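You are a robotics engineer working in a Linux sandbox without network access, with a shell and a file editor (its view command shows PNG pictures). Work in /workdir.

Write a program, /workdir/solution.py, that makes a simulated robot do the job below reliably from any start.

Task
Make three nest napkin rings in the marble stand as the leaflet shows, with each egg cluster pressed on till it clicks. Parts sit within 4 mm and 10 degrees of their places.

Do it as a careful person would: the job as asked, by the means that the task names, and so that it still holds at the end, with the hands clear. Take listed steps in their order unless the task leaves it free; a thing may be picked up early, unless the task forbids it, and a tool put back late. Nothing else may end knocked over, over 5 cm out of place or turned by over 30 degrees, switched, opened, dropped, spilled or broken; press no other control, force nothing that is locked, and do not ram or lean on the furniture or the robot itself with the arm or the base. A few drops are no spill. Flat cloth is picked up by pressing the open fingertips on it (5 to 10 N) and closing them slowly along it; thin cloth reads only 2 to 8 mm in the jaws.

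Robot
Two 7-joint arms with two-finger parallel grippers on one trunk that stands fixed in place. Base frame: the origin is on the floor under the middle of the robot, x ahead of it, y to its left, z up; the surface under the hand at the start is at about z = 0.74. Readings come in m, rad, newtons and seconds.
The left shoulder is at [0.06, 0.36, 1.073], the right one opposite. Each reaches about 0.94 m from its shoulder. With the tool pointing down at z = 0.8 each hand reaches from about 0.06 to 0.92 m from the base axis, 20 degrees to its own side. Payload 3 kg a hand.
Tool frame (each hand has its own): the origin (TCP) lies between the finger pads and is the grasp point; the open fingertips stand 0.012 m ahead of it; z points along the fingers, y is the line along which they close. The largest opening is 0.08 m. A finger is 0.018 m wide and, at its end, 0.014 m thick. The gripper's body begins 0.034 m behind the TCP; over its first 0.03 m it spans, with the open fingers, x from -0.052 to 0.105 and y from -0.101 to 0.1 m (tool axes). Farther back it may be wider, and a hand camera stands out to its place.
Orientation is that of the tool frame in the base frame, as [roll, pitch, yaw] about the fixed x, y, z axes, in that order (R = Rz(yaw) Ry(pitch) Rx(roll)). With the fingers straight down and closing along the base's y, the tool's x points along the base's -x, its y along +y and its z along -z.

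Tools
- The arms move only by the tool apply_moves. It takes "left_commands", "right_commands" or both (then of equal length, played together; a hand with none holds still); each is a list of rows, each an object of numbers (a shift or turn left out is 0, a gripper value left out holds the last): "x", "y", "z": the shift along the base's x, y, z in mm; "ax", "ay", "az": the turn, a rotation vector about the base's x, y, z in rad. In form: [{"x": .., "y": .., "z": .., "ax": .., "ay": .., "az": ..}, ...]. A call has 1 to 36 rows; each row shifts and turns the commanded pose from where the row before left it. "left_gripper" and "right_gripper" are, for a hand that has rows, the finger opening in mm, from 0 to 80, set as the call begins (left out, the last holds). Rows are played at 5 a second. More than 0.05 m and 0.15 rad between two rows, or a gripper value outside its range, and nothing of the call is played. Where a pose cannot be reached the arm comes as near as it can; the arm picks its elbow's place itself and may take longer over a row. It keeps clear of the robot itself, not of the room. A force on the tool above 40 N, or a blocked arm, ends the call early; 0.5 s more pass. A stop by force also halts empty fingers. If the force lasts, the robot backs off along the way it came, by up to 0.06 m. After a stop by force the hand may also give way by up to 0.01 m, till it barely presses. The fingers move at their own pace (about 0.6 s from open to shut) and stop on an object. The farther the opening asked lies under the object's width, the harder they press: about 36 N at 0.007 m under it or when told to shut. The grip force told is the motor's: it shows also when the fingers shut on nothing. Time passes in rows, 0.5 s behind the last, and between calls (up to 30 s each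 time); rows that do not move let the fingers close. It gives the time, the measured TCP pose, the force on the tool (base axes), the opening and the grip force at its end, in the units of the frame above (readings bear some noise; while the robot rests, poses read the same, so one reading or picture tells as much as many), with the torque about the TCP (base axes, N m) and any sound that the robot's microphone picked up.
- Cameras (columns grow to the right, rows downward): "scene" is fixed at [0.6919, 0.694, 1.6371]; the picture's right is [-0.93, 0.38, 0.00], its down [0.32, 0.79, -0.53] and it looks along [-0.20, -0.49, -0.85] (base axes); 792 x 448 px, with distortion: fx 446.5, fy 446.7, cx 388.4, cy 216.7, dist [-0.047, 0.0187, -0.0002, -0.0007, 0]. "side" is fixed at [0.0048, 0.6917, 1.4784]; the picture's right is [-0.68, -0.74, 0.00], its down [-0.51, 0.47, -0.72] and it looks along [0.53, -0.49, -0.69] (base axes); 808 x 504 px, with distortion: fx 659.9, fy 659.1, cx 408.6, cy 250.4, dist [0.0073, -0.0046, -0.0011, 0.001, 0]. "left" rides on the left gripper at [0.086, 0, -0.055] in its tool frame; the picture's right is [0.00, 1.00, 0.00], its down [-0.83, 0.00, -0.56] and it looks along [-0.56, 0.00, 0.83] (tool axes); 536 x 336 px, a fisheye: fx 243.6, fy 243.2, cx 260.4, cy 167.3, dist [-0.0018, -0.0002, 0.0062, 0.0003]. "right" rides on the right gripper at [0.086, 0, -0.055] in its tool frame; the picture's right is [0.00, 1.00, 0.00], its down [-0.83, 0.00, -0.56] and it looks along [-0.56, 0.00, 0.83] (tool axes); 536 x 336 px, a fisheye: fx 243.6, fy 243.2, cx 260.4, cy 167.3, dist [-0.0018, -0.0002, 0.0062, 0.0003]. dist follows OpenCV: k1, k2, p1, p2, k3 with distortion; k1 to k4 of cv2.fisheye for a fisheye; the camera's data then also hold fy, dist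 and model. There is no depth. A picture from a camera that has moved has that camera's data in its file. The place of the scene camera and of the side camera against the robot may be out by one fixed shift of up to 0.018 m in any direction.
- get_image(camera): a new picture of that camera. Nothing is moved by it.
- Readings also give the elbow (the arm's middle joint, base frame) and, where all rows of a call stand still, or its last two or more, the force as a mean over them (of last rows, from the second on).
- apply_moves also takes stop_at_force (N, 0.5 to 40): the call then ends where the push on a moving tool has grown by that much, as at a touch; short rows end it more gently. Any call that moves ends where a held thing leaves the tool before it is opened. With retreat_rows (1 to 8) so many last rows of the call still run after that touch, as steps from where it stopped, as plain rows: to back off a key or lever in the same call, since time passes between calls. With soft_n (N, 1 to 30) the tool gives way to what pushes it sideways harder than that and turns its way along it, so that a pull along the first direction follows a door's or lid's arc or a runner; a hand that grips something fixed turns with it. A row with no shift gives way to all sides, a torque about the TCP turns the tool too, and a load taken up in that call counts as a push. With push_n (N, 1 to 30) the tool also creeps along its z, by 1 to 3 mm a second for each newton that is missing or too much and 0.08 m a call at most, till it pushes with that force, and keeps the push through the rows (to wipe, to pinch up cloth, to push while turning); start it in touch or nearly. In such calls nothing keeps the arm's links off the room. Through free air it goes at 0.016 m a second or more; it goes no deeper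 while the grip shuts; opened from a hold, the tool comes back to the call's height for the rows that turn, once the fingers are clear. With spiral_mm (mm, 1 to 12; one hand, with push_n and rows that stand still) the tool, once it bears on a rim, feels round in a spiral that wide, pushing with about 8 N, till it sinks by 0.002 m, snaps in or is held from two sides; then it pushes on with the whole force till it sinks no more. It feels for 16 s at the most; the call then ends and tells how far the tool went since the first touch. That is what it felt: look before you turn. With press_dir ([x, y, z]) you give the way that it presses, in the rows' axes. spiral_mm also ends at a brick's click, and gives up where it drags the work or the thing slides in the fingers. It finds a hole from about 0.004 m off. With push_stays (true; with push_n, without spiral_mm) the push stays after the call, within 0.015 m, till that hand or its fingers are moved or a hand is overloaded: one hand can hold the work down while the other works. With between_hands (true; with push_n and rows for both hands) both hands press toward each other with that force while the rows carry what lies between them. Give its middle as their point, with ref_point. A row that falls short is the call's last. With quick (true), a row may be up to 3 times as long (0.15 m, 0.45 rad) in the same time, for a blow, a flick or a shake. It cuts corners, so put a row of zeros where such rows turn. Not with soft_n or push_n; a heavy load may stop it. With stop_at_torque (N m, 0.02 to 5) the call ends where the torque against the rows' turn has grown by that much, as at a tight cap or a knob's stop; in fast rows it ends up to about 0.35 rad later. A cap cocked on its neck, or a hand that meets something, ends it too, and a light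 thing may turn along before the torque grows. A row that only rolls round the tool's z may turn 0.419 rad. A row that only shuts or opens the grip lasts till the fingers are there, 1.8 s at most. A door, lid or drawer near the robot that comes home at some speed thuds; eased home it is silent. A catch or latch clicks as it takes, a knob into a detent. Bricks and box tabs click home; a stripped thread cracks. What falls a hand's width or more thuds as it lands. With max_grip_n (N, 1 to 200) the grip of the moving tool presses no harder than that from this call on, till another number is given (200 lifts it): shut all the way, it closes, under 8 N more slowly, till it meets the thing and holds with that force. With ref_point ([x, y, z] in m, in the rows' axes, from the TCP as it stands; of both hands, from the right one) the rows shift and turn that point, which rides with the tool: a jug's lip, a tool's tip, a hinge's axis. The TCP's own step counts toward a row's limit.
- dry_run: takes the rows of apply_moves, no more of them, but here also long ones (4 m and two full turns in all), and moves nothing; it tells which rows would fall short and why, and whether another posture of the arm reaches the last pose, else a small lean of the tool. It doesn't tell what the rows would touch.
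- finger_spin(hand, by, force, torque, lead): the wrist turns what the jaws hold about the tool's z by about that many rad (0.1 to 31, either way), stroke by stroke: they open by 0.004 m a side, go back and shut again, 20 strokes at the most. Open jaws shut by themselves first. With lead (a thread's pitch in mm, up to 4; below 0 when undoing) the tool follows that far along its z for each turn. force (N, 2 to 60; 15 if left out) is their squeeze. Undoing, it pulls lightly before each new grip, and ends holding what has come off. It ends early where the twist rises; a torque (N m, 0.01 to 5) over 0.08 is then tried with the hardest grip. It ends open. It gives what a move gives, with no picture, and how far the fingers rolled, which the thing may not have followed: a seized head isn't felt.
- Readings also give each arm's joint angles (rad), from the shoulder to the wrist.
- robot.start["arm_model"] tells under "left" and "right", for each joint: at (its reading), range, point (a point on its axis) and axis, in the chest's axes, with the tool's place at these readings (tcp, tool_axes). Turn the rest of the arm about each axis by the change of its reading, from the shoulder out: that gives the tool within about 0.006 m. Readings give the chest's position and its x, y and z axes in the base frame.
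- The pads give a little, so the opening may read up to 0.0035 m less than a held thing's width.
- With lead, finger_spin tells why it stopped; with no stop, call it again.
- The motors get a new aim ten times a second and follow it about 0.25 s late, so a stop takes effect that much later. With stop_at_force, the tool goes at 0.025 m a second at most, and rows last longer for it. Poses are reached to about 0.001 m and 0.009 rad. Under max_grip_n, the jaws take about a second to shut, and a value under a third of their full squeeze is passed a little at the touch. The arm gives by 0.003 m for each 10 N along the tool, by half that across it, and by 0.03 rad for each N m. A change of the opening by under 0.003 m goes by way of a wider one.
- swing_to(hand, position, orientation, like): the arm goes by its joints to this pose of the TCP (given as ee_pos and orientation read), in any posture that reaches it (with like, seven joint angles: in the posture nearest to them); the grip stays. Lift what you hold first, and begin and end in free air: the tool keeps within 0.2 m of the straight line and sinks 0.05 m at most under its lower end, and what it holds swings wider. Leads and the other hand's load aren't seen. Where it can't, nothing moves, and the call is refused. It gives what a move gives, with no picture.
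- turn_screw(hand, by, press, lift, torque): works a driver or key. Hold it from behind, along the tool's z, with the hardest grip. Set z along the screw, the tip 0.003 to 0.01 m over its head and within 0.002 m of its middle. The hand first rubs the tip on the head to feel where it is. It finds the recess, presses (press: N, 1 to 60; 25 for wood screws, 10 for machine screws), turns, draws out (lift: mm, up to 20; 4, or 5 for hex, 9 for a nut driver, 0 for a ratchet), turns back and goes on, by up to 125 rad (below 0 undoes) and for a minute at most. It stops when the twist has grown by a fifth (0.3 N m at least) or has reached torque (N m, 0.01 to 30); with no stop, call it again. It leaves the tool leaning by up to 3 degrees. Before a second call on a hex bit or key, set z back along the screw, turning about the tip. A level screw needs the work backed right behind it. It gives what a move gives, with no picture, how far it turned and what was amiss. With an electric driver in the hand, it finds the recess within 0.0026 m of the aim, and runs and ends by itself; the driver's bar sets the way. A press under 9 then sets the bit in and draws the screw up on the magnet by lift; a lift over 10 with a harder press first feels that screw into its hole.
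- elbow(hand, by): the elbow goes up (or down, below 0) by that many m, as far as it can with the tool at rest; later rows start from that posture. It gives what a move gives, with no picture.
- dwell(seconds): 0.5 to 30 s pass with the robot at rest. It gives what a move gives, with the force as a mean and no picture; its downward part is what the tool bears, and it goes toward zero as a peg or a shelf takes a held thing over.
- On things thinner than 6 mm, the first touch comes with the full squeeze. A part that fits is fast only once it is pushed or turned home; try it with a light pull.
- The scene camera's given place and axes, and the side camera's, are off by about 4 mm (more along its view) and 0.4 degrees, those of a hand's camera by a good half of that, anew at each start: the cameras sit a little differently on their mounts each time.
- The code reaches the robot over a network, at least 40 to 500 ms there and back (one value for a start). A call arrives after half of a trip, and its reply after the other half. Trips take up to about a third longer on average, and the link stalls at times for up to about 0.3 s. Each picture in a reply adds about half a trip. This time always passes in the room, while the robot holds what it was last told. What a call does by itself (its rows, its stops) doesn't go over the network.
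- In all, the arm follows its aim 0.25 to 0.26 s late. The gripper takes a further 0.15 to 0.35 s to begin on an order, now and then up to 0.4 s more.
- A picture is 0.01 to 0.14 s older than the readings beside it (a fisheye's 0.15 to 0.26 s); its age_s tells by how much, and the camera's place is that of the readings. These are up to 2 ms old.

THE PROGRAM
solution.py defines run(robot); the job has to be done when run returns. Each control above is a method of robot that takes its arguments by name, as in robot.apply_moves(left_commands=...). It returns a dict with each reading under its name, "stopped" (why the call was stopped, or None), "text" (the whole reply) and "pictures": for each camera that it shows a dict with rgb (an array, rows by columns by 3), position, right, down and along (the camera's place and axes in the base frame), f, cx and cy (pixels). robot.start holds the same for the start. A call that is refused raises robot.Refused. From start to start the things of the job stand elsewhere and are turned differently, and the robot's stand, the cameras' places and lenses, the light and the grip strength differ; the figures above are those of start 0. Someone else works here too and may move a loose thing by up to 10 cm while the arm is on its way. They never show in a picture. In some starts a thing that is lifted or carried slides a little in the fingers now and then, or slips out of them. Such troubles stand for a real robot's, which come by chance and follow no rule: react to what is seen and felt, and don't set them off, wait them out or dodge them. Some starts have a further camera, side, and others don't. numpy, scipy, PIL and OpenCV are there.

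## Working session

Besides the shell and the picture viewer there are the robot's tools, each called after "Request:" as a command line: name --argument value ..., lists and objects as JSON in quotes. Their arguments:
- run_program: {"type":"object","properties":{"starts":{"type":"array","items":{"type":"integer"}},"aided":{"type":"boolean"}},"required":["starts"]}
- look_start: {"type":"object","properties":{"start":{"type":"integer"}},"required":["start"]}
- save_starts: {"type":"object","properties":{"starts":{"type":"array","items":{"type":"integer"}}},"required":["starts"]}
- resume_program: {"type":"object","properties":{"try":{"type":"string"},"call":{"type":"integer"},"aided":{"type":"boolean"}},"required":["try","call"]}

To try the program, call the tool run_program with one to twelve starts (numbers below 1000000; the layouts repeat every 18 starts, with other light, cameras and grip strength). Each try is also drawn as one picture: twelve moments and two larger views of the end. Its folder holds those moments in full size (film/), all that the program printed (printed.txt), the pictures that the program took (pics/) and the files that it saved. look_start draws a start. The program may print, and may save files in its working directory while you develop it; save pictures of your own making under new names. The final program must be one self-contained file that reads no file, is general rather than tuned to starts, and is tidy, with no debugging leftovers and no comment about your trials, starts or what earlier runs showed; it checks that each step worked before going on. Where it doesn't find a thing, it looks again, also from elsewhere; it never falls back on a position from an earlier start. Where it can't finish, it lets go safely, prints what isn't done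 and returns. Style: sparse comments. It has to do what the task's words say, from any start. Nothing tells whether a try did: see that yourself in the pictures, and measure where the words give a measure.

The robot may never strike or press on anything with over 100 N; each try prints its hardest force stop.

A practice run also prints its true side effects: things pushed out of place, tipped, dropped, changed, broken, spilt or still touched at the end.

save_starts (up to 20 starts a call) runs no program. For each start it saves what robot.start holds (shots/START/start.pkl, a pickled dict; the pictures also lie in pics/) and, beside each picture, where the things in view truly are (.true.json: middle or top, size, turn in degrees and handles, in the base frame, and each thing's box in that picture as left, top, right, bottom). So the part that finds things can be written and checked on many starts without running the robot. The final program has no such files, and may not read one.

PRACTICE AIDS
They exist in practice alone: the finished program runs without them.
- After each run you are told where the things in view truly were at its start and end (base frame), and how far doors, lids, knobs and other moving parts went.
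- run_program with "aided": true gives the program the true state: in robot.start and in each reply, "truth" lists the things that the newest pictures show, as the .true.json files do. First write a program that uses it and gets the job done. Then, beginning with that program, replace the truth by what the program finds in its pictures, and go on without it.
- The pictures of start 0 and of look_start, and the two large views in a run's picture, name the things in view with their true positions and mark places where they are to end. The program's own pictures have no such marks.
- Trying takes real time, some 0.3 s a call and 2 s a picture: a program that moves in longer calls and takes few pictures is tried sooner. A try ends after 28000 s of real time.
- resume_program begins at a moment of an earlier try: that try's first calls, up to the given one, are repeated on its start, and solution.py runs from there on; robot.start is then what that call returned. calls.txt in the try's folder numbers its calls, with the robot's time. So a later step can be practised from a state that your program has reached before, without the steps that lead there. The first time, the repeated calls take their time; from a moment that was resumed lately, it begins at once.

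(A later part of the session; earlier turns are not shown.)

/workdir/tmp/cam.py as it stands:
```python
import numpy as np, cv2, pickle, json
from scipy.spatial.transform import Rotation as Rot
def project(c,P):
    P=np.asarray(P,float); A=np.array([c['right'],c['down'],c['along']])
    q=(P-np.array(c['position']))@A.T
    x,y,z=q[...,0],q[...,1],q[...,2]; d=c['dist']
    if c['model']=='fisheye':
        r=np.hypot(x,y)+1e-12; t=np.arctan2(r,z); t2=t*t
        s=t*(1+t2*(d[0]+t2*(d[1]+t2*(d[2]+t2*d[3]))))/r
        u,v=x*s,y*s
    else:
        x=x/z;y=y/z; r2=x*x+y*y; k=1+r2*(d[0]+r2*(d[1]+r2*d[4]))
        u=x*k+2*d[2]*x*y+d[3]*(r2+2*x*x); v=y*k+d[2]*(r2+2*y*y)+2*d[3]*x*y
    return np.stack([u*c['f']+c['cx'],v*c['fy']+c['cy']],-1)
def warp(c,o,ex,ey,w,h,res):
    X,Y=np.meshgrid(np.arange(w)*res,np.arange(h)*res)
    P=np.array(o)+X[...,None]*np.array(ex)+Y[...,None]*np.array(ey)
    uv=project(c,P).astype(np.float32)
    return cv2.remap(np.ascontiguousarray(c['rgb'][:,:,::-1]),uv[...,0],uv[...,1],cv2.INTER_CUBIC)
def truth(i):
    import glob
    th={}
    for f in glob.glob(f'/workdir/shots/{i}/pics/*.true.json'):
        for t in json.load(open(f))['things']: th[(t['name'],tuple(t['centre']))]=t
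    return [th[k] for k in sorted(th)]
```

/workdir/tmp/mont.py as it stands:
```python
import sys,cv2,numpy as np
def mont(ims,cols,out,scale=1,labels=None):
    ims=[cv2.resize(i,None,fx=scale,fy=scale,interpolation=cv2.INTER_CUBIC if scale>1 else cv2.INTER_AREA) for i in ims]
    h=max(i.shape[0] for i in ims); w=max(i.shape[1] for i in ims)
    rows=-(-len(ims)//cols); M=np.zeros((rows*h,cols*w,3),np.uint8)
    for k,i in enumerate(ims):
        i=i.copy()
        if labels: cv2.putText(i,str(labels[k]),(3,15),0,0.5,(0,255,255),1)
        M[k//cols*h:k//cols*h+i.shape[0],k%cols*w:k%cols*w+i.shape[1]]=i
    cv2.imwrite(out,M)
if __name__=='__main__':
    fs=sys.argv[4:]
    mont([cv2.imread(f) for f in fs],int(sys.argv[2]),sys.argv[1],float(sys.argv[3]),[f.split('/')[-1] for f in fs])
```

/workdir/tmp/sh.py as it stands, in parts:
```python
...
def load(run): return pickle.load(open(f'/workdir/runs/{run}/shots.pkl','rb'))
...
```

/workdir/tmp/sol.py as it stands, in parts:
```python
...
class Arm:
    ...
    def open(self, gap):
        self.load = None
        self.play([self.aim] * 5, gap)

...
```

```bash
cd /workdir; cat src/c_fit.py src/z_dev.py; cat tmp/ed.py tmp/sh.py tmp/st.py tmp/t17.py; ls runs | tail -20; ls -la runs/032_start91
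```

```text
# Fitting shapes to pictures.

ON_TABLE = np.array([20, 20, 0, 0, 0, 1.0])


class Match:
    """A shape's pose in a view, the edges that support it and how well it fits."""

    def __init__(self, shape, pose, view):
        self.shape, self.pose, self.view = shape, pose, view
        outline = visible(shape, pose, view)
        self.points = outline[:, :3]
        uv, self.normals = view.normals(pose.world(self.points), outline[:, 3:] @ pose.R.T)
        self.targets, self.weights = view.edges(uv, self.normals, 1.5)
        self.edge = float(view.agreement(uv, self.normals).sum() / max(len(uv), 40))
        self.colour = float(colouring(shape, pose, view, np.zeros((1, 3)))[0])
        self.score = self.edge * min(1.0, self.colour / 0.7)
        if shape is HOOP:  # Steel can take on the table's colour.
            self.score = max(self.score, self.edge - 0.2)

    @property
    def good(self):
        """Whether a close view shows the thing. In the hand's shade a nest has edges but no colour."""
        return self.score > 0.3 or self.shape is NEST and self.edge > 0.35


def ranked(matches):
    return sorted(matches, key=lambda match: -match.score)


def colouring(shape, pose, view, shifts):
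    """How well the shape's colours show in the view, for each shift of the pose."""
    shares = []
    for colour, points in shape.patches:
        uv = view.project(pose.world(points) + shifts[:, None])
        seen = view.sees(uv)
        shares.append((lookup(view.colours[colour], uv) * seen).sum(1) / np.maximum(seen.sum(1), 0.4 * len(points)))
    return np.mean(shares, axis=0)


def search(shape, guess, view, plane, reach, swing):
    """The three likeliest poses that a shift in the plane (so far along its x and y) and a swing about its z make."""
    step = max(0.7, 1.5 * np.linalg.norm(guess.p - view.camera.p) / view.data["f"], max(reach) / 20)
    ticks = np.arange(-(max(reach) // step), max(reach) // step + 1) * step
    shifts = np.array([(x, y, 0) for x in ticks for y in ticks if length(x / reach[0], y / reach[1]) <= 1]) @ plane.R.T
    relative = plane.inverse() @ guess
    size = np.linalg.norm(relative.world(shape.hull)[:, :2], axis=1).max()
    found = []
    for angle in np.linspace(-swing, swing, 2 * int(np.ceil(swing * size / step / 2.2)) + 1):
        pose = plane @ Pose(R=spin(angle)) @ relative
        outline = visible(shape, pose, view)
        if len(outline) < 12:
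            continue
        outline = outline[::1 + len(outline) // 130]
        points = pose.world(outline[:, :3])
        normals = view.normals(points, outline[:, 3:] @ pose.R.T)[1]
        uv = view.project(points + shifts[:, None])
        edge = (view.agreement(uv, normals) * view.sees(uv)).mean(1)
        merit = edge * (0.2 + colouring(shape, pose, view, shifts))
        found += [(merit[i], angle, pose.shifted(shifts[i])) for i in np.argsort(-merit)[:12]]
    best = []
    for _, angle, pose in sorted(found, key=lambda item: -item[0]):
        if all(np.linalg.norm(pose.p - other.p) + abs(angle - a) * size > 3.5 * step for a, other in best):
            best.append((angle, pose))
        if len(best) == 3:
            break
    return [pose for _, pose in best]


def refine(shape, pose, views, freedom, frame=None, reaches=(3, 2, 1.5, 1.5)):
    """Pull the outline onto the edges. Freedom is the likely shift and turn along the axes of the frame."""
    def equations(view, reach):
        outline = visible(shape, pose, view)
        points = pose.world(outline[:, :3])
        uv, normals = view.normals(points, outline[:, 3:] @ pose.R.T)
        targets, weights = view.edges(uv, normals, reach)
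        pull = np.stack([((view.project(points + 0.1 * axis) - uv) * normals).sum(1) * 10 for axis in frame.R.T], 1)
        return np.c_[pull, np.cross(frame.local(points), pull)] * freedom, ((targets - uv) * normals).sum(1), weights

    frame = frame or Pose(pose.p)
    total = np.zeros(6)
    for reach in reaches:
        effect, miss, weights = map(np.concatenate, zip(*(equations(view, reach) for view in views)))
        if len(miss) < 12:
            break
        step = np.zeros(6)
        for _ in range(4):
            trust = weights / (1 + ((miss - effect @ step) / (reach / 3)) ** 2)
            step = np.linalg.solve(effect.T @ (effect * trust[:, None]) + np.eye(6), effect.T @ (trust * miss) - total)
        total += step
        pose = frame @ Pose(step[:3] * freedom[:3], turn(step[3:] * freedom[3:])) @ frame.inverse() @ pose
    return pose


def along_leaves(pose, view):
    """A fern's pose, turned about the hub so that it lies along the leaves."""
    for width in (24, 18, 16):
        x, y = np.meshgrid(np.arange(-width, width + 0.1, 0.5), np.r_[-48:-12:0.5, 12.5:48.1:0.5])
        uv = view.project(pose.world(np.dstack([x, y, np.full(x.shape, FERN.leaf)])))
        seen = view.sees(uv)
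        green = lookup(view.colours["green"], uv) * (seen & seen[:, ::-1])
        if green.sum() > 200:
            pose = pose @ Pose(R=spin(-np.arctan((green * x * y).sum() / (green * y * y).sum())))
    return pose


def by_blue_egg(pose, view):
    """A cluster's pose, turned so that its blue egg is the bluest one in the picture."""
    coolness = np.median(lookup(view.colours["cool"], view.project(pose.world(EGGS.tops))), axis=1)
    return pose @ Pose(R=spin((coolness.argmax() - EGGS.blue) * EGGS.period))


def locate(shape, guess, view, radius, swing=np.pi):
    """The best match of an upright shape near a guess, or None if it is out of sight."""
    round_outline = shape in (FERN, NEST)
    swing = 0.0 if round_outline else min(swing, shape.period / 2)
    matches = []
    for pose in search(shape, guess, view, Pose(guess.p), (radius, radius), swing):
        pose = refine(shape, pose, [view], ON_TABLE * [1, 1, 1, 1, 1, not round_outline])
        if shape is FERN:
            pose = along_leaves(pose, view)
        if shape is EGGS:
            pose = by_blue_egg(pose, view)
        matches.append(Match(shape, pose, view))
    return max(matches, key=lambda match: match.score, default=None)


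def locate_ring(ring, guess, view):
    """The match of a ring in the stand. Lamps can wash its colour out, so it is judged by its edges."""
    poses = [guess] + search(ring, guess, view, Pose(guess.p), (11, 11), 0.04)
    matches = [Match(ring, refine(ring, pose, [view], ON_TABLE), view) for pose in poses]
    return max(matches, key=lambda match: match.edge - 0.012 * apart(match.pose.p, guess.p))


def fern_twist(ring, seat, view):
    """How far the fern of a ring is turned about its post."""
    view.hide(seat.at_height(0).world(ring.crown))
    poses = [seat.turned(angle) for angle in rad(np.arange(-90, 90, 10))]
    pose = max(poses, key=lambda pose: colouring(FERN, pose, view, np.zeros((1, 3)))[0])
    return wrap(along_leaves(pose, view).yaw - seat.yaw, FERN.period)


def locate_held(shape, guess, view):
    """The match of a part in the fingers, where it may have sunk along the pads or swung between them."""
    def match_from(pose):
        freedom = np.array([0.25, 0.3, 0.25, 0.003, 0.03, 0.0 if shape is NEST else 0.02])
        pose = refine(shape, pose, [view], freedom, view.tool)
        return Match(shape, along_leaves(pose, view) if shape is FERN else pose, view)

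    def merit(match):
        return match.edge - 0.012 * np.linalg.norm(match.pose.p - guess.p)

    steady = match_from(guess)
    closing = view.tool.R[:, 1]
    across = unit(np.cross(UP, closing))
    pads = Pose(view.tool.p, np.c_[across, np.cross(closing, across), closing])
    starts = search(shape, guess.raised(-3.5), view, pads, (1.6, 6.0), 0.25)
    slid = max(map(match_from, starts), key=merit, default=steady)
    return slid if merit(slid) > merit(steady) + 0.08 else steady


def calibrate(mount, groups):
    """Adjust a camera's mount, in place, so that each group of matches shows one thing on the table."""
    def misses(x):
        mount[:] = x[:7]
        out = []
        for group, (px, py, yaw) in zip(groups, x[7:].reshape(-1, 3)):
            for match in group:
                twist = wrap(group[0].pose.yaw - match.pose.yaw, match.shape.period or 1e-9) + yaw / 100
                pose = Pose([px, py, 0], spin(twist) @ match.pose.R)
                out.append(((match.view.project(pose.world(match.points)) - match.targets) * match.normals).sum(1))
        return np.concatenate(out)

    x = np.r_[mount, np.ravel([[*group[0].pose.p[:2], 0] for group in groups])]
    expected = np.r_[np.zeros(6), TABLE_GUESS, x[7:]]
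    stiffness = np.r_[2, 2, 2, 10, 10, 10, 2, np.full(3 * len(groups), 0.02)]
    weights = np.concatenate([match.weights for group in groups for match in group])
    for scale in (8, 3, 1.5, 1, 0.6, 0.6):
        miss = misses(x)
        effect = np.stack([(misses(x + 0.01 * e) - miss) * 100 for e in np.eye(len(x))], 1)
        trust = weights / (1 + (miss / scale) ** 2)
        x -= np.linalg.solve(effect.T @ (effect * trust[:, None]) + np.diag(stiffness),
                             effect.T @ (trust * miss) + stiffness * (x - expected))
    mount[:] = x[:7]


# ---- development tail ----
import pickle, time, traceback, sys
np.set_printoptions(precision=1, suppress=True, linewidth=220)
_LOG = open('log.txt', 'w'); _SHOTS = []; _ST = {'n': 0, 'clock': 0, 'truth': None}
def _log(*a):
    print(f"[{_ST['n']} {_ST['clock']:.0f}s]", *a, file=_LOG, flush=True)
def _pp(p): return f"{p.p} yaw {np.degrees(p.yaw):.1f} tilt {np.degrees(p.tilt):.1f}"
def _tp(p): return f"{p.p} yaw {np.degrees(Pose(R=p.R @ DOWN).yaw):.1f} tilt {180 - np.degrees(p.tilt):.1f}"
class _Robot:
    def __init__(s, r): s.r = r; s.start = r.start; s.Refused = r.Refused
    def __getattr__(s, k):
        f = getattr(s.r, k)
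        def g(**kw):
            _ST['n'] += 1
            o = f(**kw); _ST['clock'] = o.get('clock', _ST['clock']) or _ST['clock']
            if o.get('truth'): _ST['truth'] = o['truth']
            if k == 'apply_moves':
                side = 'left' if 'left_commands' in kw else 'right'
                rows = kw[side + '_commands']
                extra = [l[:220] for l in o['text'].split('\n') if l.strip() and not l.startswith(('left_', 'right_', 'chest', 'clock', 'stopped', 'truth', side + ' joints allow', 'left joints', 'right joints'))]
                _log('   ', side[0], len(rows), np.array([sum(r.get(c, 0) for r in rows) for c in 'xyz']), {a: b for a, b in kw.items() if 'commands' not in a},
                     '->', np.array(o[side + '_ee_pos']) * 1000, 'gap', round(o[side + '_finger_gap'] * 1000, 1), 'F', o[side + '_wrist_force'], 'q3', o[side + '_joint angles'][2], 'elb', o[side + '_elbow'][1], (o['stopped'] or '')[:200], extra or '')
            return o
        return g
def _wrap(owner, name, after):
    f = owner[name] if isinstance(owner, dict) else getattr(owner, name)
    def g(*a, **k):
        r = f(*a, **k)
        try: after(r, *a, **k)
        except Exception: _log('DEVERR', traceback.format_exc()[-300:])
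        return r
    if isinstance(owner, dict): owner[name] = g
    else: setattr(owner, name, g)
def _shot(view, arm):
    view.no = len(_SHOTS)
    _SHOTS.append(dict(cam=view.data, gap=view.gap, mount=arm.mount.copy(), tone=arm.tone, side=arm.side, call=_ST['n'], fits=[], truth=_ST['truth'],
                       load=arm.load and arm.load.name, held=arm.load and (arm.held.p, arm.held.R)))
    _log('look', view.no, arm.side, _tp(view.tool), 'bias', arm.bias.p, np.degrees(between(np.eye(3), arm.bias.R)))
def _name(s): return getattr(s, 'name', None) or (f'ring{len(s.parts)}' if hasattr(s, 'parts') else 'stand')
def _fit(m, shape, guess, view, *a, **k):
    if m: _SHOTS[view.no]['fits'].append((_name(shape), m.pose.p, m.pose.R, m.score))
    if sys._getframe(2).f_code.co_name not in ('confirm', 'calibrate', '<listcomp>'):
        _log('fit', _name(shape), m and f"{_pp(m.pose)} off {view.tool.R.T @ (m.pose.p - guess.p)} rot {np.degrees(view.tool.R.T @ between(guess.R, m.pose.R))} score {m.score:.2f} e {m.edge:.2f} c {m.colour:.2f} n {len(m.points)}")
_wrap(Arm, 'look', _shot); _wrap(globals(), 'locate', _fit); _wrap(globals(), 'locate_held', _fit); _wrap(globals(), 'locate_ring', _fit)
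_wrap(globals(), 'calibrate', lambda r, m, g: _log('calibrate', np.round(m, 2).tolist(), [(_name(x[0].shape), len(x)) for x in g]))
_wrap(Site, 'update', lambda r, s, v: _log('site stand', _pp(s.stand), 'leaflet', _pp(s.leaflet), *[f"\n      {p.shape.name} {_pp(p.pose)} {p.sure}" for p in s.loose]))
_wrap(Job, 'approach', lambda r, j, arm, part, g: _log('APPROACH', r, part.shape.name, _pp(part.pose), arm.side, 'interim' * g.interim, _tp(part.pose @ g.tool)))
_wrap(Job, 'grip', lambda r, j, arm, part, g: _log('GRIP', part.shape.name, _pp(part.pose), arm.side, 'width', g.width, 'cost', round(g.cost, 1), 'rest', _pp(g.rest), 'tool', _tp(part.pose @ g.tool)))
def _found(r, shape, views, place, *a):
    _log('TUMBLED', shape.name, place, *[f"\n      {s:.2f} {_pp(p)}" for s, p in r[:3]])
    print('exam', shape.name[:4], f"{r[0][0]:.2f} t{np.degrees(r[0][1].tilt):.0f}", _ST['n'])
    for v in views: _SHOTS[v.no]['fits'].append((shape.name, r[0][1].p, r[0][1].R, r[0][0]))
_wrap(globals(), 'find_tumbled', _found)
_wrap(Arm, 'manages', lambda r, arm, tool, o: _log('manages', r, arm.side, _tp(tool)))
_wrap(Job, 'lower', lambda r, j, arm, seat, rim: (_log('LOWER', arm.load.name, r, (arm.pose @ arm.held).p - seat.p), r or print('miss', arm.load.name, _ST['n'])))
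_wrap(Job, 'put_down', lambda r, *a: (_log('PUT DOWN'), print('put down', _ST['n'])))
_wrap(globals(), 'fern_twist', lambda r, *a: (_log('TWIST', np.degrees(r)), print(f'tw {np.degrees(r):.0f}', end='; ')))
_wrap(Setback, '__init__', lambda r, s, *a: _log('SETBACK', *a))
_run = run
def run(robot):
    t0 = time.process_time()
    try: _run(_Robot(robot))
    except Exception:
        _log(traceback.format_exc()); print(traceback.format_exc()[-500:])
    finally:
        pickle.dump(_SHOTS, open('shots.pkl', 'wb'))
        print('calls', _ST['n'], 'pics', len(_SHOTS), 'clock', _ST['clock'], 'cpu', round(time.process_time() - t0))
def edit(f,*pairs):
    f='/workdir/src/'+f; s=open(f).read()
    for a,b in pairs:
        assert a in s,(f,a)
        s=s.replace(a,b)
    open(f,'w').write(s)
def span(f,a,b,new):
    f='/workdir/src/'+f; s=open(f).read(); i=s.index(a); j=s.index(b,i+1) if b else len(s); open(f,'w').write(s[:i]+new+s[j:])
from dev import *
SH={s.name:s for s in (*PARTS,STAND,LEAFLET)}; SH.update({f'ring{i}':r for i,r in enumerate(RINGS)})
def load(run): return pickle.load(open(f'/workdir/runs/{run}/shots.pkl','rb'))
def view(s): return View(s['cam'],s['gap'],s['mount'].copy(),s.get('tone'))
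def fits(s): return [(SH[n],Pose(p,R)) for n,p,R,sc in s['fits']]
if __name__=='__main__':
    ims=[];lab=[]; half=int(sys.argv[1]); sc=float(sys.argv[2]); cols=int(sys.argv[3])
    for a in sys.argv[4:]:
        run,ks=a.split(':'); S=load(run)
        for k in ks.split(','):
            raw=k.endswith('r'); s=S[int(k.rstrip('r'))]; v=view(s); F=fits(s)
            c=v.project(F[0][1].world(F[0][0].hull.mean(0))) if F else np.array([260.,168])
            ims.append(draw(v,[] if raw else F,centre=c,half=half,sc=sc)); lab.append(k)
    mont(ims,cols,'/workdir/tmp/a.png',1,lab)
from sh import *
def strays():
    out=[]
    for run in sorted(os.path.basename(os.path.dirname(f)) for f in glob.glob('/workdir/runs/01[6-9]*/shots.pkl')):
        S=load(run)
        out+=[(run,S,s['stray']) for s in S if 'stray' in s]
    return out
import os
def centre(t): return np.array(t['centre'])*1000-[0,0,740]
if __name__=='__main__':
    ims=[];lab=[]
    for i,(run,S,d) in enumerate(strays()):
        if d['last']<=d['first']: continue
        v=view(S[d['first']]); ims.append(draw(v,[],centre=v.project(centre(d['truth'])),half=60,sc=1.6)); lab.append(f"{i} {d['tag'][0]} {d['tag'].split(',t')[1]}")
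    mont(ims,8,'/workdir/tmp/a.png',1,lab); print(len(ims))
from st import *
import time
from multiprocessing import Pool
D=[x for x in strays() if x[2]['last']-x[2]['first']>1]
C0={HOOP:[0,0,33],FERN:[0,0,4.3],NEST:[0,0,6.9],EGGS:[0,0,12.7]}
def mksite(i):
    run,S,d=D[i]; c=centre(d['truth']); site=Site(); site.stand=Pose(*d['stand']); site.built=list(d['built']); site.leaflet=([p for s,p in things(int(run.split('start')[1])) if s is LEAFLET]+[Pose([1100,0,0])])[0]
    for t in S[d['first']]['truth']:
        if t['name'] in KIND and KIND[t['name']] in PARTS and np.linalg.norm(centre(t)-c)>8 and t['foot_top_z'][0]<0.745: site.loose.append(Part(*tpose(t)))
    return site,c
def one(i):
    run,S,d=D[i]; shape=SH[d['shape']]; V=[view(s) for s in S[d['first']:d['last']]][:5]; site,c=mksite(i)
    rng=np.random.default_rng(i); t0=time.time(); place=(c+rng.normal(size=3)*12)*[1,1,0]; res=[]
    f=sol.find_tumbled
    def g(*a): res.append(f(*a)); return res[-1]
    sol.find_tumbled=g
    n=len(site.loose); site.identify(shape,V,place); p=site.loose[0] if site.built==list(d['built']) and site.loose and not any(site.loose[0].pose.p is x for x in []) else None
    res[:]=res[-1:]
    msg=f"{i} {d['tag']} | {res[0][0][0]:.2f} err {np.linalg.norm(res[0][0][1].world(C0[shape])-c):.0f} t{np.degrees(res[0][0][1].tilt):.0f} {'SEATED' if site.built!=list(d['built']) else ''} {time.time()-t0:.0f}s"
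    pose=res[0][0][1]
    # false positives: another shape at the same place, with the stray known
    other=PARTS[(PARTS.index(shape)+1+i%3)%4]; site2,_=mksite(i); site2.loose.append(Part(shape,pose)); n=len(site2.loose); site2.identify(other,V,place)
    if len(site2.loose)>n: q=site2.loose[0]; msg+=f" FALSE? {other.name} {[round(s,2) for s,p in res[-1] if p.p is q.pose.p or apart(p.p,q.pose.p)<0.01]} near {[(t['name'],round(apart(centre(t),q.pose.p))) for t in S[d['first']]['truth'] if apart(centre(t),q.pose.p)<35]}"
    else: msg+=f" no {other.name[:4]} {max(s for r in res[1:] for s,p in r):.2f}"
    sol.find_tumbled=f
    print(msg,flush=True); return pose.p,pose.R
if __name__=='__main__':
    R=Pool(2).map(one,range(len(D)),1); pickle.dump(R,open('strayposes2.pkl','wb'))
030_start75
030_start76
030_start77
030_start78
030_start79
030_start80
030_start81
030_start82
030_start83
030_start84
030_start85
030_start86
031_start87
031_start88
031_start89
031_start90
032_start91
032_start95
032_start96
032_start98
total 21728
drwxr-xr-x   4 agent agent     4096 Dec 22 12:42 .
drwxr-xr-x 142 agent agent     4096 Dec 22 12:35 ..
-rw-r--r--   1 agent agent     3827 Jan  1  1970 calls.txt
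drwxr-xr-x   2 agent agent     4096 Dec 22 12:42 film
-rw-r--r--   1 agent agent  1421766 Jan  1  1970 film.png
-rw-r--r--   1 agent agent    29316 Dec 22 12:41 log.txt
drwxr-xr-x   2 agent agent     4096 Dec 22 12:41 pics
-rw-r--r--   1 agent agent      307 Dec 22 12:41 printed.txt
-rw-r--r--   1 agent agent 20666061 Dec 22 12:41 shots.pkl
-rw-r--r--   1 agent agent    97252 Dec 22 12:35 solution.py
```

```bash
cd /workdir; cat runs/032_start91/printed.txt; grep -n "" runs/032_start91/log.txt | tail -90 | cut -c1-330; cat tmp/gapdata_tail.py
```

```text
the fern didn't come to rest on the table
the fern didn't come to rest on the table
the fern didn't come to rest on the table
Not done: ring 1 lacks its nest, egg cluster.
Not done: ring 2 lacks its nest, egg cluster.
Not done: ring 3 lacks its fern, nest, egg cluster.
calls 171 pics 38 clock 323.7 cpu 13
146:[104 195s]     l 25 [  91.6 -283.8   91.6] {} -> [732.7 185.1 858.4] gap 17.4 F [0.0, 0.2, 0.4] q3 -0.079 elb 0.2838  
147:[105 195s] look 25 left [733.4 185.1 117.5] yaw -11.8 tilt 0.3 bias [-0.7  0.2 -0.3] [-0.1 -0.   0. ]
148:[105 195s] fit fern [733.3 185.2 102.6] yaw 77.8 tilt 0.5 off [0.  0.1 0.2] rot [-0.  -0.6  0.5] score 0.70 e 0.70 c 0.89 n 42
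149:[105 195s] fit ring1 [727.  162.1   0. ] yaw -101.9 tilt 0.0 off [ 1.  -0.7  0. ] rot [0.  0.  0.1] score 0.56 e 0.56 c 1.00 n 122
150:[106 196s]     l 4 [ -6.3 -23.7 -17.9] {} -> [725.7 162.2 841.2] gap 17.4 F [0.5, -0.4, -0.5] q3 -0.075 elb 0.2728  
151:[107 198s]     l 3 [ 0.2 -0.1 -4.1] {} -> [726.3 162.1 836. ] gap 17.4 F [-0.1, -0.6, 0.0] q3 -0.073 elb 0.2698  
152:[108 203s]     l 23 [  0.    0.  -27.2] {'stop_at_force': 4} -> [726.6 162.  814.1] gap 17.4 F [1.0, 0.8, 0.2] q3 -0.07 elb 0.2677 stopped in row 22 (left hand): the force on the tool changed by as much as was asked; the commanded pose now lies on the row's line, as far along as the tool got 
153:[108 203s] LOWER fern True [ 0.1  0.1 -0.3]
154:[109 205s]     l 4 [0. 0. 0.] {'left_gripper': 31.0} -> [726.4 160.9 813.8] gap 30.9 F [0.5, -0.5, 0.5] q3 -0.07 elb 0.2677  
155:[110 206s]     l 5 [ 0.  0. 45.] {} -> [726.5 161.6 858.5] gap 30.9 F [-0.2, 0.0, -0.2] q3 -0.073 elb 0.2721  
156:[111 206s] look 26 left [727.  161.8 117.3] yaw -11.2 tilt 0.6 bias [-0.5  0.3 -0. ] [-0.1  0.1  0. ]
157:[111 206s] fit fern [726.5 162.2  58.6] yaw 79.1 tilt 0.0 off [ 0.5 -0.   0. ] rot [ 0. -0. -1.] score 0.60 e 0.60 c 0.72 n 67
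158:[112 208s]     l 3 [ 0.   0.  22.3] {} -> [726.8 162.  881.6] gap 30.9 F [1.3, 0.3, -0.4] q3 -0.073 elb 0.2741  
159:[113 211s]     l 15 [ 77.4 308.3  -0.1] {'left_gripper': 34.0} -> [803.6 469.4 881.2] gap 34.1 F [-0.7, 0.0, 0.8] q3 -0.171 elb 0.3828  
160:[114 211s] look 27 left [804.  469.8 140.1] yaw 7.5 tilt 0.2 bias [-0.5  0.3 -0.2] [-0.1  0.   0. ]
161:[114 211s] fit fern [804.7 466.8   0. ] yaw 96.6 tilt 0.0 off [ 0.3 -3.4 -0. ] rot [ 0. -0.  1.] score 0.68 e 0.68 c 1.00 n 68
162:[115 213s]     l 5 [  0.3  -3.4 -64. ] {'left_gripper': 34.0} -> [803.7 465.1 816.8] gap 34.1 F [-0.7, 0.1, -0.5] q3 -0.154 elb 0.3805  
163:[116 215s]     l 4 [  0.1   0.3 -20.5] {'left_gripper': 34.0} -> [804.5 466.9 797.9] gap 34.1 F [1.5, 0.0, 1.0] q3 -0.15 elb 0.3842  
164:[117 215s] look 28 left [805.1 466.9  56.7] yaw 6.4 tilt 0.1 bias [-0.6 -0.1 -0.1] [-0.1  0.1 -0. ]
165:[117 215s] fit fern [805.1 467.    0. ] yaw 97.4 tilt 0.0 off [-0.4  0.1  0. ] rot [-0.   0.  -0.8] score 0.65 e 0.65 c 1.00 n 66
166:[117 215s] APPROACH True fern [805.1 467.    0. ] yaw 97.4 tilt 0.0 left  [805.1 467.   13.5] yaw 7.4 tilt 0.0
167:[118 216s]     l 3 [0.2 0.5 0. ] {} -> [805.2 467.9 796.7] gap 34.1 F [0.6, -0.1, 0.1] q3 -0.152 elb 0.3853  
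168:[119 220s]     l 15 [  0.    0.  -42.2] {'stop_at_force': 4} -> [803.9 467.6 754.6] gap 34.1 F [-0.8, 0.0, 0.4] q3 -0.143 elb 0.3868  
169:[120 222s]     l 7 [0. 0. 0.] {'max_grip_n': 20, 'left_gripper': 0.0} -> [804.  467.6 754.8] gap 17.4 F [-0.2, -0.3, 0.8] q3 -0.143 elb 0.3868  
170:[121 224s]     l 3 [ 0.  0. 12.] {} -> [804.1 467.6 766.9] gap 17.4 F [0.9, 0.6, -0.6] q3 -0.145 elb 0.3881  
171:[121 224s] GRIP fern [805.1 467.    0. ] yaw 97.4 tilt 0.0 left width 17 cost 0.0 rest [0. 0. 0.] yaw 0.0 tilt 0.0 tool [805.1 467.   13.5] yaw 7.4 tilt 0.0
172:[122 229s]     l 22 [-170.9 -217.3   78. ] {} -> [632.5 249.4 844.7] gap 17.4 F [0.3, 0.5, -0.2] q3 -0.129 elb 0.3064  
173:[123 234s]     l 22 [  77.2 -162.    13.1] {} -> [710.4  88.7 857.3] gap 17.4 F [-0.1, -0.2, -0.8] q3 -0.051 elb 0.249  
174:[124 234s] look 29 left [710.7  88.8 116.3] yaw -11.8 tilt 0.4 bias [-0.2  0.1 -0.2] [ 0.   0.  -0.1]
175:[124 234s] fit fern [711.1  88.7 102.6] yaw 77.7 tilt 0.7 off [-0.1  0.1  0.1] rot [-0.  -0.8  0.5] score 0.65 e 0.65 c 0.83 n 42
176:[124 234s] fit ring1 [706.4  64.4   0. ] yaw -102.1 tilt 0.0 off [ 0.1  0.1 -0. ] rot [-0.   0.   0.2] score 0.52 e 0.52 c 1.00 n 122
177:[125 236s]     l 4 [ -4.6 -23.9 -17.9] {} -> [706.   64.3 841. ] gap 17.4 F [0.3, 0.4, 0.2] q3 -0.045 elb 0.2367  
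178:[126 237s]     l 3 [-0.  -0.  -4.3] {} -> [705.5  63.6 835.8] gap 17.4 F [1.5, -0.9, 0.0] q3 -0.045 elb 0.2393  
179:[127 242s]     l 23 [  0.    0.  -27.4] {'stop_at_force': 4} -> [706.2  64.4 813.2] gap 17.4 F [0.1, 0.1, -0.7] q3 -0.044 elb 0.2344 stopped in row 22 (left hand): the force on the tool changed by as much as was asked; the commanded pose now lies on the row's line, as far along as the tool got 
180:[127 242s] LOWER fern True [ 0.4  0.1 -0.1]
181:[128 244s]     l 4 [0. 0. 0.] {'left_gripper': 31.0} -> [706.2  64.4 813.2] gap 31.4 F [-0.1, 0.5, 0.2] q3 -0.044 elb 0.2344  
182:[129 245s]     l 5 [ 0.  0. 45.] {} -> [705.2  64.1 858.4] gap 31.4 F [-0.1, -0.8, 0.1] q3 -0.045 elb 0.2404  
183:[130 245s] look 30 left [705.9  64.1 117.2] yaw -11.2 tilt 0.6 bias [-0.6  0.1 -0.1] [-0.  0. -0.]
184:[130 245s] fit fern [706.9  64.3  58.6] yaw 78.9 tilt 0.0 off [-0.5  0.  -0. ] rot [ 0.  -0.  -0.7] score 0.60 e 0.60 c 0.70 n 66
185:[131 247s]     l 3 [ 0.   0.  22.9] {} -> [704.8  64.6 881.9] gap 31.4 F [0.3, 0.2, -0.2] q3 -0.047 elb 0.2454  
186:[132 250s]     l 15 [116.1 291.4  -0.2] {'left_gripper': 34.0} -> [822.3 355.3 880.5] gap 34.4 F [0.4, 0.2, 0.3] q3 -0.372 elb 0.2975  
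187:[133 250s] look 31 left [823.  355.7 140.2] yaw 31.6 tilt 21.8 bias [-1.2  0.  -0.6] [0. 0. 0.]
188:[133 250s] fit fern [825.7 354.9   0. ] yaw 122.3 tilt 0.0 off [ 0.1 -2.5 -0.1] rot [-0.1  0.  -0.4] score 0.64 e 0.64 c 1.00 n 68
189:[134 252s]     l 5 [  1.   -2.6 -56. ] {'left_gripper': 34.0} -> [823.3 352.7 825.8] gap 34.4 F [0.2, -0.5, 0.1] q3 -0.354 elb 0.2918  
190:[135 254s]     l 4 [ -0.1   0.1 -26.9] {'left_gripper': 34.0} -> [823.4 352.5 798.3] gap 34.4 F [0.5, 0.1, -1.0] q3 -0.344 elb 0.2906  
191:[136 254s] look 32 left [823.9 353.1  57.3] yaw 32.6 tilt 21.9 bias [-0.8  0.2  0. ] [-0.1 -0.  -0. ]
192:[136 254s] fit fern [824.9 354.7   0. ] yaw 122.6 tilt 0.0 off [ 0.7  0.3 -0.3] rot [-0.1  0.  -0.3] score 0.53 e 0.53 c 1.00 n 64
193:[136 254s] APPROACH True fern [824.9 354.7   0. ] yaw 122.6 tilt 0.0 left  [822.7 353.3  16. ] yaw 32.6 tilt 22.0
194:[137 255s]     l 3 [-0.8 -0.2  0. ] {} -> [822.6 353.1 798.6] gap 34.4 F [-0.6, 0.1, -0.9] q3 -0.344 elb 0.2925  
195:[138 259s]     l 14 [  0.    0.  -41.4] {'stop_at_force': 4} -> [821.9 353.  755.4] gap 34.4 F [-0.2, -1.3, -1.2] q3 -0.33 elb 0.2907  
196:[139 262s]     l 7 [0. 0. 0.] {'max_grip_n': 20, 'left_gripper': 0.0} -> [821.8 353.2 755.5] gap 17.2 F [0.6, -0.2, 1.1] q3 -0.332 elb 0.2907  
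197:[140 263s]     l 3 [ 0.  0. 12.] {} -> [821.1 352.6 769. ] gap 17.2 F [-0.9, -0.2, 0.4] q3 -0.335 elb 0.2903  
198:[140 263s] GRIP fern [824.9 354.7   0. ] yaw 122.6 tilt 0.0 left width 17 cost 7.7 rest [0. 0. 0.] yaw 0.0 tilt 0.0 tool [822.7 353.3  16. ] yaw 32.6 tilt 22.0
199:[141 265s]     l 6 [ 0.  0. 66.] {} -> [821.8 353.9 834.3] gap 17.2 F [-0.3, 0.3, -0.2] q3 -0.356 elb 0.292  
200:[143 271s]     l 22 [-241.6 -125.8  -22.9] {} -> [580.6 227.1 811.1] gap 17.2 F [0.4, -0.5, 0.4] q3 -0.473 elb 0.2482  
201:[145 277s]     l 22 [ 107.2 -237.1   47. ] {} -> [686.9  -9.4 857.4] gap 17.2 F [0.1, 0.0, -0.7] q3 -0.068 elb 0.216  
202:[146 277s] look 33 left [688.   -9.5 116.1] yaw -11.9 tilt 22.0 bias [-1.   0.1  0.4] [-0.   0.1  0. ]
203:[146 277s] fit fern [687.1  -9.3 103.9] yaw 78.1 tilt 12.0 off [ 2.4 -0.  -3.4] rot [ 0.1 12.   0. ] score 0.79 e 0.79 c 0.83 n 42
204:[147 279s]     l 3 [0. 0. 6.] {} -> [687.1  -9.3 863.1] gap 17.2 F [0.7, 0.1, 0.6] q3 -0.066 elb 0.2162  
205:[148 284s]     l 23 [-239.8  111.9  -71.7] {} -> [448.3 101.1 792.2] gap 17.2 F [0.6, 0.2, 0.5] q3 0.155 elb 0.2983  
206:[149 284s] look 34 left [448.9 101.   51.2] yaw -56.5 tilt 22.0 bias [-0.5  0.5 -0.1] [-0.   0.1 -0.1]
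207:[149 284s] fit fern [448.4 101.8  39. ] yaw 33.5 tilt 12.6 off [ 0.1 -0.  -0.1] rot [0.1 0.6 0.1] score 0.13 e 0.63 c 0.15 n 44
208:[150 286s]     l 5 [  0.8  -0.4 -27.1] {} -> [448.7 101.9 767.7] gap 17.2 F [0.6, 0.6, -0.2] q3 0.635 elb 0.3594  
209:[151 287s]     l 14 [  0.    0.  -20.7] {'stop_at_force': 3} -> [447.8 101.9 768.7] gap 17.2 F [-0.2, -1.0, -0.2] q3 0.578 elb 0.3529  ['left hand out of reach, approached as far as the arm can: row 2 (row 2: joint 6 at its end (1 is at the shoulder); short by 0.004 m and 0.0 rad)']
210:[151 287s] SETBACK the fern didn't come to rest on the table
211:[152 289s]     l 4 [ 0.  0. 18.] {} -> [447.7 101.4 786.1] gap 17.2 F [-0.3, -0.6, 0.1] q3 0.611 elb 0.3554  
212:[153 291s]     l 6 [0.2 0.5 5.4] {} -> [449.3 101.4 792.6] gap 17.2 F [-0.6, 0.8, -0.4] q3 0.543 elb 0.3245  
213:[154 291s] look 35 left [449.5 101.3  51.5] yaw -56.6 tilt 22.4 bias [-0.2  0.2 -0.1] [-0.1  0.1 -0. ]
214:[154 291s] fit fern [449.7 100.9  38.9] yaw 33.2 tilt 10.2 off [-1.1  0.   0.9] rot [-0.  -1.9 -0.1] score 0.56 e 0.69 c 0.57 n 39
215:[155 292s]     l 5 [ -0.1   0.3 -26.7] {} -> [448.4 101.6 765.4] gap 17.2 F [-0.5, 0.2, 0.8] q3 0.564 elb 0.3494  
216:[156 294s]     l 14 [  0.   0. -20.] {'stop_at_force': 3} -> [449.8 101.5 760.5] gap 17.2 F [-0.1, 0.7, 0.8] q3 0.665 elb 0.3655  ['left hand out of reach, approached as far as the arm can: row 6 (row 6: joint 6 at its end (1 is at the shoulder); short by 0.004 m and 0.0 rad)']
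217:[156 294s] SETBACK the fern didn't come to rest on the table
218:[157 296s]     l 4 [ 0.  0. 24.] {} -> [448.6 102.2 784.5] gap 17.2 F [0.4, -0.3, 1.5] q3 0.714 elb 0.3677  
219:[158 298s]     l 6 [-1.2  0.6  7.5] {} -> [447.6 102.  791.6] gap 17.2 F [-0.2, -0.1, -0.5] q3 0.613 elb 0.3208  
220:[159 298s] look 36 left [448.  101.8  50.7] yaw -56.7 tilt 22.2 bias [-0.5  0.2 -0.2] [-0.  0. -0.]
221:[159 298s] fit fern [448.  101.6  38.2] yaw 33.3 tilt 11.4 off [ 0.1 -0.  -0.2] rot [-0.   1.  -0.2] score 0.42 e 0.68 c 0.43 n 42
222:[160 300s]     l 5 [ -0.    0.3 -26.9] {} -> [447.6 101.9 767.3] gap 17.2 F [-0.1, 0.0, 0.5] q3 0.632 elb 0.3625  
223:[161 301s]     l 14 [  0.    0.  -20.6] {'stop_at_force': 3} -> [447.3 102.3 762.6] gap 17.2 F [0.1, 0.0, -0.1] q3 0.679 elb 0.37  ['left hand out of reach, approached as far as the arm can: row 5 (row 5: joint 6 at its end (1 is at the shoulder); short by 0.003 m and 0.0 rad)']
224:[161 301s] SETBACK the fern didn't come to rest on the table
225:[162 303s]     l 4 [ 0.  0. 24.] {} -> [447.4 102.2 786.7] gap 17.2 F [0.0, 0.2, 0.2] q3 0.728 elb 0.3723  
226:[163 305s]     l 6 [0.9 0.  5.2] {} -> [448.4 102.3 792.2] gap 17.2 F [-0.3, 0.3, -0.8] q3 0.611 elb 0.3251  
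227:[164 305s] look 37 left [448.7 102.2  51.7] yaw -56.8 tilt 22.0 bias [-0.5  0.2 -0.6] [-0.1 -0.   0. ]
228:[164 305s] fit fern [448.6 102.3  39.1] yaw 33.4 tilt 10.9 off [0.4 0.  0. ] rot [-0.1 -0.7 -0.2] score 0.52 e 0.69 c 0.53 n 38
229:[165 307s]     l 5 [  0.1  -0.3 -27. ] {} -> [449.3 102.7 765.1] gap 17.2 F [0.5, 0.2, -0.6] q3 0.674 elb 0.369  
230:[166 309s]     l 14 [  0.    0.  -20.1] {'stop_at_force': 3} -> [448.5 102.6 757.5] gap 17.2 F [0.3, 0.5, 0.3] q3 0.553 elb 0.3487  ['left hand out of reach, approached as far as the arm can: row 8 (row 8: joint 6 at its end (1 is at the shoulder); short by 0.003 m and 0.0 rad)']
231:[166 309s] SETBACK the fern didn't come to rest on the table
232:[167 310s]     l 5 [  0.   0. -17.] {'stop_at_force': 3} -> [449.  102.4 755.3] gap 17.2 F [0.7, 0.9, -0.5] q3 0.606 elb 0.3588 stopped in row 3 (left hand): the force on the tool changed by as much as was asked; the commanded pose now lies on the row's line, as far along as the tool got ['left hand out of reach, approached 
233:[168 312s]     l 4 [0. 0. 0.] {'left_gripper': 31.0} -> [449.7 102.6 755.4] gap 30.7 F [-1.7, -0.4, 3.3] q3 0.611 elb 0.3617  
234:[169 316s]     l 15 [  0.    0.  285.2] {} -> [ 449.5  103.1 1040.3] gap 31.3 F [-0.3, -0.1, -0.7] q3 2.234 elb 0.4877  
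235:[171 324s]     l 12 [-40.6 219.1 119.5] {} -> [ 380.   470.1 1182.4] gap 31.3 F [-0.7, 0.1, 0.7] q3 -0.33 elb 0.4075  

class _Done(Exception): pass
def _experiment(robot):
    seed = int(abs(robot.start['right_ee_pos'][0]) * 1e4 + robot.start['pictures']['left']['rgb'].sum() % 1000)
    rng = np.random.default_rng(seed); fetch = Job.fetch
    def dfetch(job, shape):
        if shape is not EGGS: return fetch(job, shape)
        for index, sign in ((0, 1), (2, -1), (1, int(rng.choice([-1, 1])))):
            try:
                arm = fetch(job, shape)
                seats = [job.site.pocket(index).turned(a) for a in (0, np.pi, 1.5, -1.5)]
                tools = [s.shifted(job.site.stand.R[:, 0] * sign * rng.uniform(26, 33)).at_height(94) @ arm.held.inverse() for s in seats]
                job.travel(arm, min(tools, key=arm.strain)); arm.open(arm.grasp.release + 8); arm.rise(40)
            except Setback as e: print(e)
        job.look_from(arm, level_tool(*job.site.stand.p[:2], 220), 80); first = None
        def note(site, shape, views, place):
            _SHOTS[-1]['stray'] = dict(first=views[0].no, last=views[-1].no + 1, truth=t, stand=(site.stand.p, site.stand.R), built=list(site.built), shape=shape.name,
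                                       leaflet=(site.leaflet.p, site.leaflet.R), place=place, tag=f"e:,t{t['tilt']:.0f}")
        Site.identify = note
        for t in [t for t in _ST['truth'] if t['name'] == 'egg cluster']:
            c = np.array(t['centre']) * [1000, 1000, 0]; print('egg', job.site.stand.local(c)[:2], t['centre'][2], t['tilt'])
            for noise in (10, 25):
                try: job.examine(EGGS, c + rng.normal(size=3) * [noise, noise, 0])
                except Setback as e: print(e)
        raise _Done
    Job.fetch = dfetch
    try: _real(robot)
    except _Done: pass
_real = _run; _run = _experiment; REPEATS = 3; ROUNDS = 5
```

```bash
cd /workdir; ls shots | head -30; python - <<'E'
import pickle,glob,numpy as np
np.set_printoptions(precision=3,suppress=True,linewidth=200)
f=sorted(glob.glob('shots/*/start.pkl'))[0]
s=pickle.load(open(f,'rb'))
for k,v in s['arm_model']['left'].items(): print(k,np.array(v))
E
cat tmp/dev.py; cat tmp/plan.py
```

```text
0
1
10
11
12
13
14
15
16
17
2
3
4
5
6
7
8
9
at [ 0.055 -0.651  0.021  2.716  0.014  1.076  0.065]
range [[-2.862  2.862]
 [-1.728  1.728]
 [-2.862  2.862]
 [ 0.105  3.037]
 [-2.862  2.862]
 [-0.576  3.124]
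 [-3.648  2.077]]
point [[ 0.06   0.36   0.   ]
 [ 0.06   0.36   0.   ]
 [-0.131  0.371  0.251]
 [-0.066  0.365  0.301]
 [ 0.31   0.34   0.192]
 [ 0.31   0.34   0.192]
 [ 0.398  0.334  0.085]]
axis [[ 0.     0.    -1.   ]
 [ 0.055  0.999  0.   ]
 [ 0.605 -0.034 -0.795]
 [ 0.072  0.997  0.013]
 [-0.878  0.057  0.474]
 [ 0.065  0.998  0.   ]
 [ 0.     0.     1.   ]]
slides [False False False False False False False]
tcp [ 0.398  0.334 -0.015]
tool_axes [[-1.  0.  0.]
 [ 0.  1.  0.]
 [ 0.  0. -1.]]
import sys,pickle,glob,json,types
sys.path.insert(0,'/workdir/tmp')
from mont import mont
src=''.join(open(f).read() for f in sorted(glob.glob('/workdir/src/[a-y]_*.py')))
open('/workdir/tmp/sol.py','w').write(src)
from sol import *
import sol
from cam import truth
np.set_printoptions(precision=2,suppress=True,linewidth=220)
KIND={'steel hoop':HOOP,'fern sprig':FERN,'twig nest':NEST,'egg cluster':EGGS,'marble stand':STAND,'leaflet':LEAFLET}
def tpose(t):
    k=KIND[t['name']]; a=rad(t['yaw']); p=np.array([t['centre'][0]*1000,t['centre'][1]*1000,0.])
    if k is EGGS: p-=2.0*np.array([np.cos(a),np.sin(a),0])
    if k is LEAFLET: a+=np.pi/2; p-=96.5*np.array([np.cos(a),np.sin(a),0])
    return k,Pose(p,spin(a))
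def M0(): return np.r_[np.zeros(6),740.]
def things(i): return [tpose(t) for t in truth(i%18) if t['name'] in KIND]
def draw(v,items,centre=None,half=62,sc=3):
    uvs=[v.project(p.world(visible(k,p,v)[:,:3])) for k,p in items]
    im=np.ascontiguousarray(np.uint8(255*(v.rgb[:,:,::-1]/255)**0.75)); c=np.zeros(2); off=0
    im[v.clear==0]=im[v.clear==0]//2+np.uint8([60,0,0])
    if half:
        c=np.round(v.project(items[0][1].p+[0,0,getattr(items[0][0],'height',0)/2]) if centre is None else centre); off=half
        im=cv2.getRectSubPix(im,(2*half+1,2*half+1),(float(c[0]),float(c[1])))
    im=cv2.resize(im,None,fx=sc,fy=sc,interpolation=cv2.INTER_CUBIC)
    for uv in uvs:
        for p in (uv-c+off+0.5)*sc-0.5: cv2.circle(im,tuple(np.int32(np.round(p*4))),2,(0,255,255),-1,cv2.LINE_AA,2)
    return im
from dev import *
import time
class R: pass
for i in map(int,sys.argv[1:]):
    r=R(); r.start=pickle.load(open(f'shots/{i}/start.pkl','rb'))
    j=Job(r); T=things(i); s=j.site
    s.stand=[p for k,p in T if k is STAND][0]
    L=[p for k,p in T if k is LEAFLET]
    s.leaflet=L[0] if L else Pose([*{0:(824,238),1:(864,46),2:(804,241),3:(815,68),12:(865,200),13:(800,200),17:(865,200)}[i],0],spin(rad({0:3}.get(i,0))))
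    s.outline=np.array([[250,-600],[1100,-600],[1100,900],[250,900.]])
    s.loose=[SimpleNamespace(shape=k,pose=p) for k,p in T if k in PARTS]
    out=[];t0=time.time()
    for shape in PARTS:
        for idx in range(3):
            try: part,arm,g=j.choose(shape,idx)
            except Setback as e: out.append('FAIL '+str(e)); continue
            c=j.best_way([part],idx)[0]
            out.append(f"{shape.name[0]}{arm.side[0].upper()}{'P'*g.by_post}{180-np.degrees(g.tool.tilt):.0f}{'S'*(g.tool.angle_to(g.closed)>.1)}:{c:.0f}")
            s.loose.remove(part); s.built[idx]+=1
    print(i,bool(L),*out,round(time.time()-t0,1))
```

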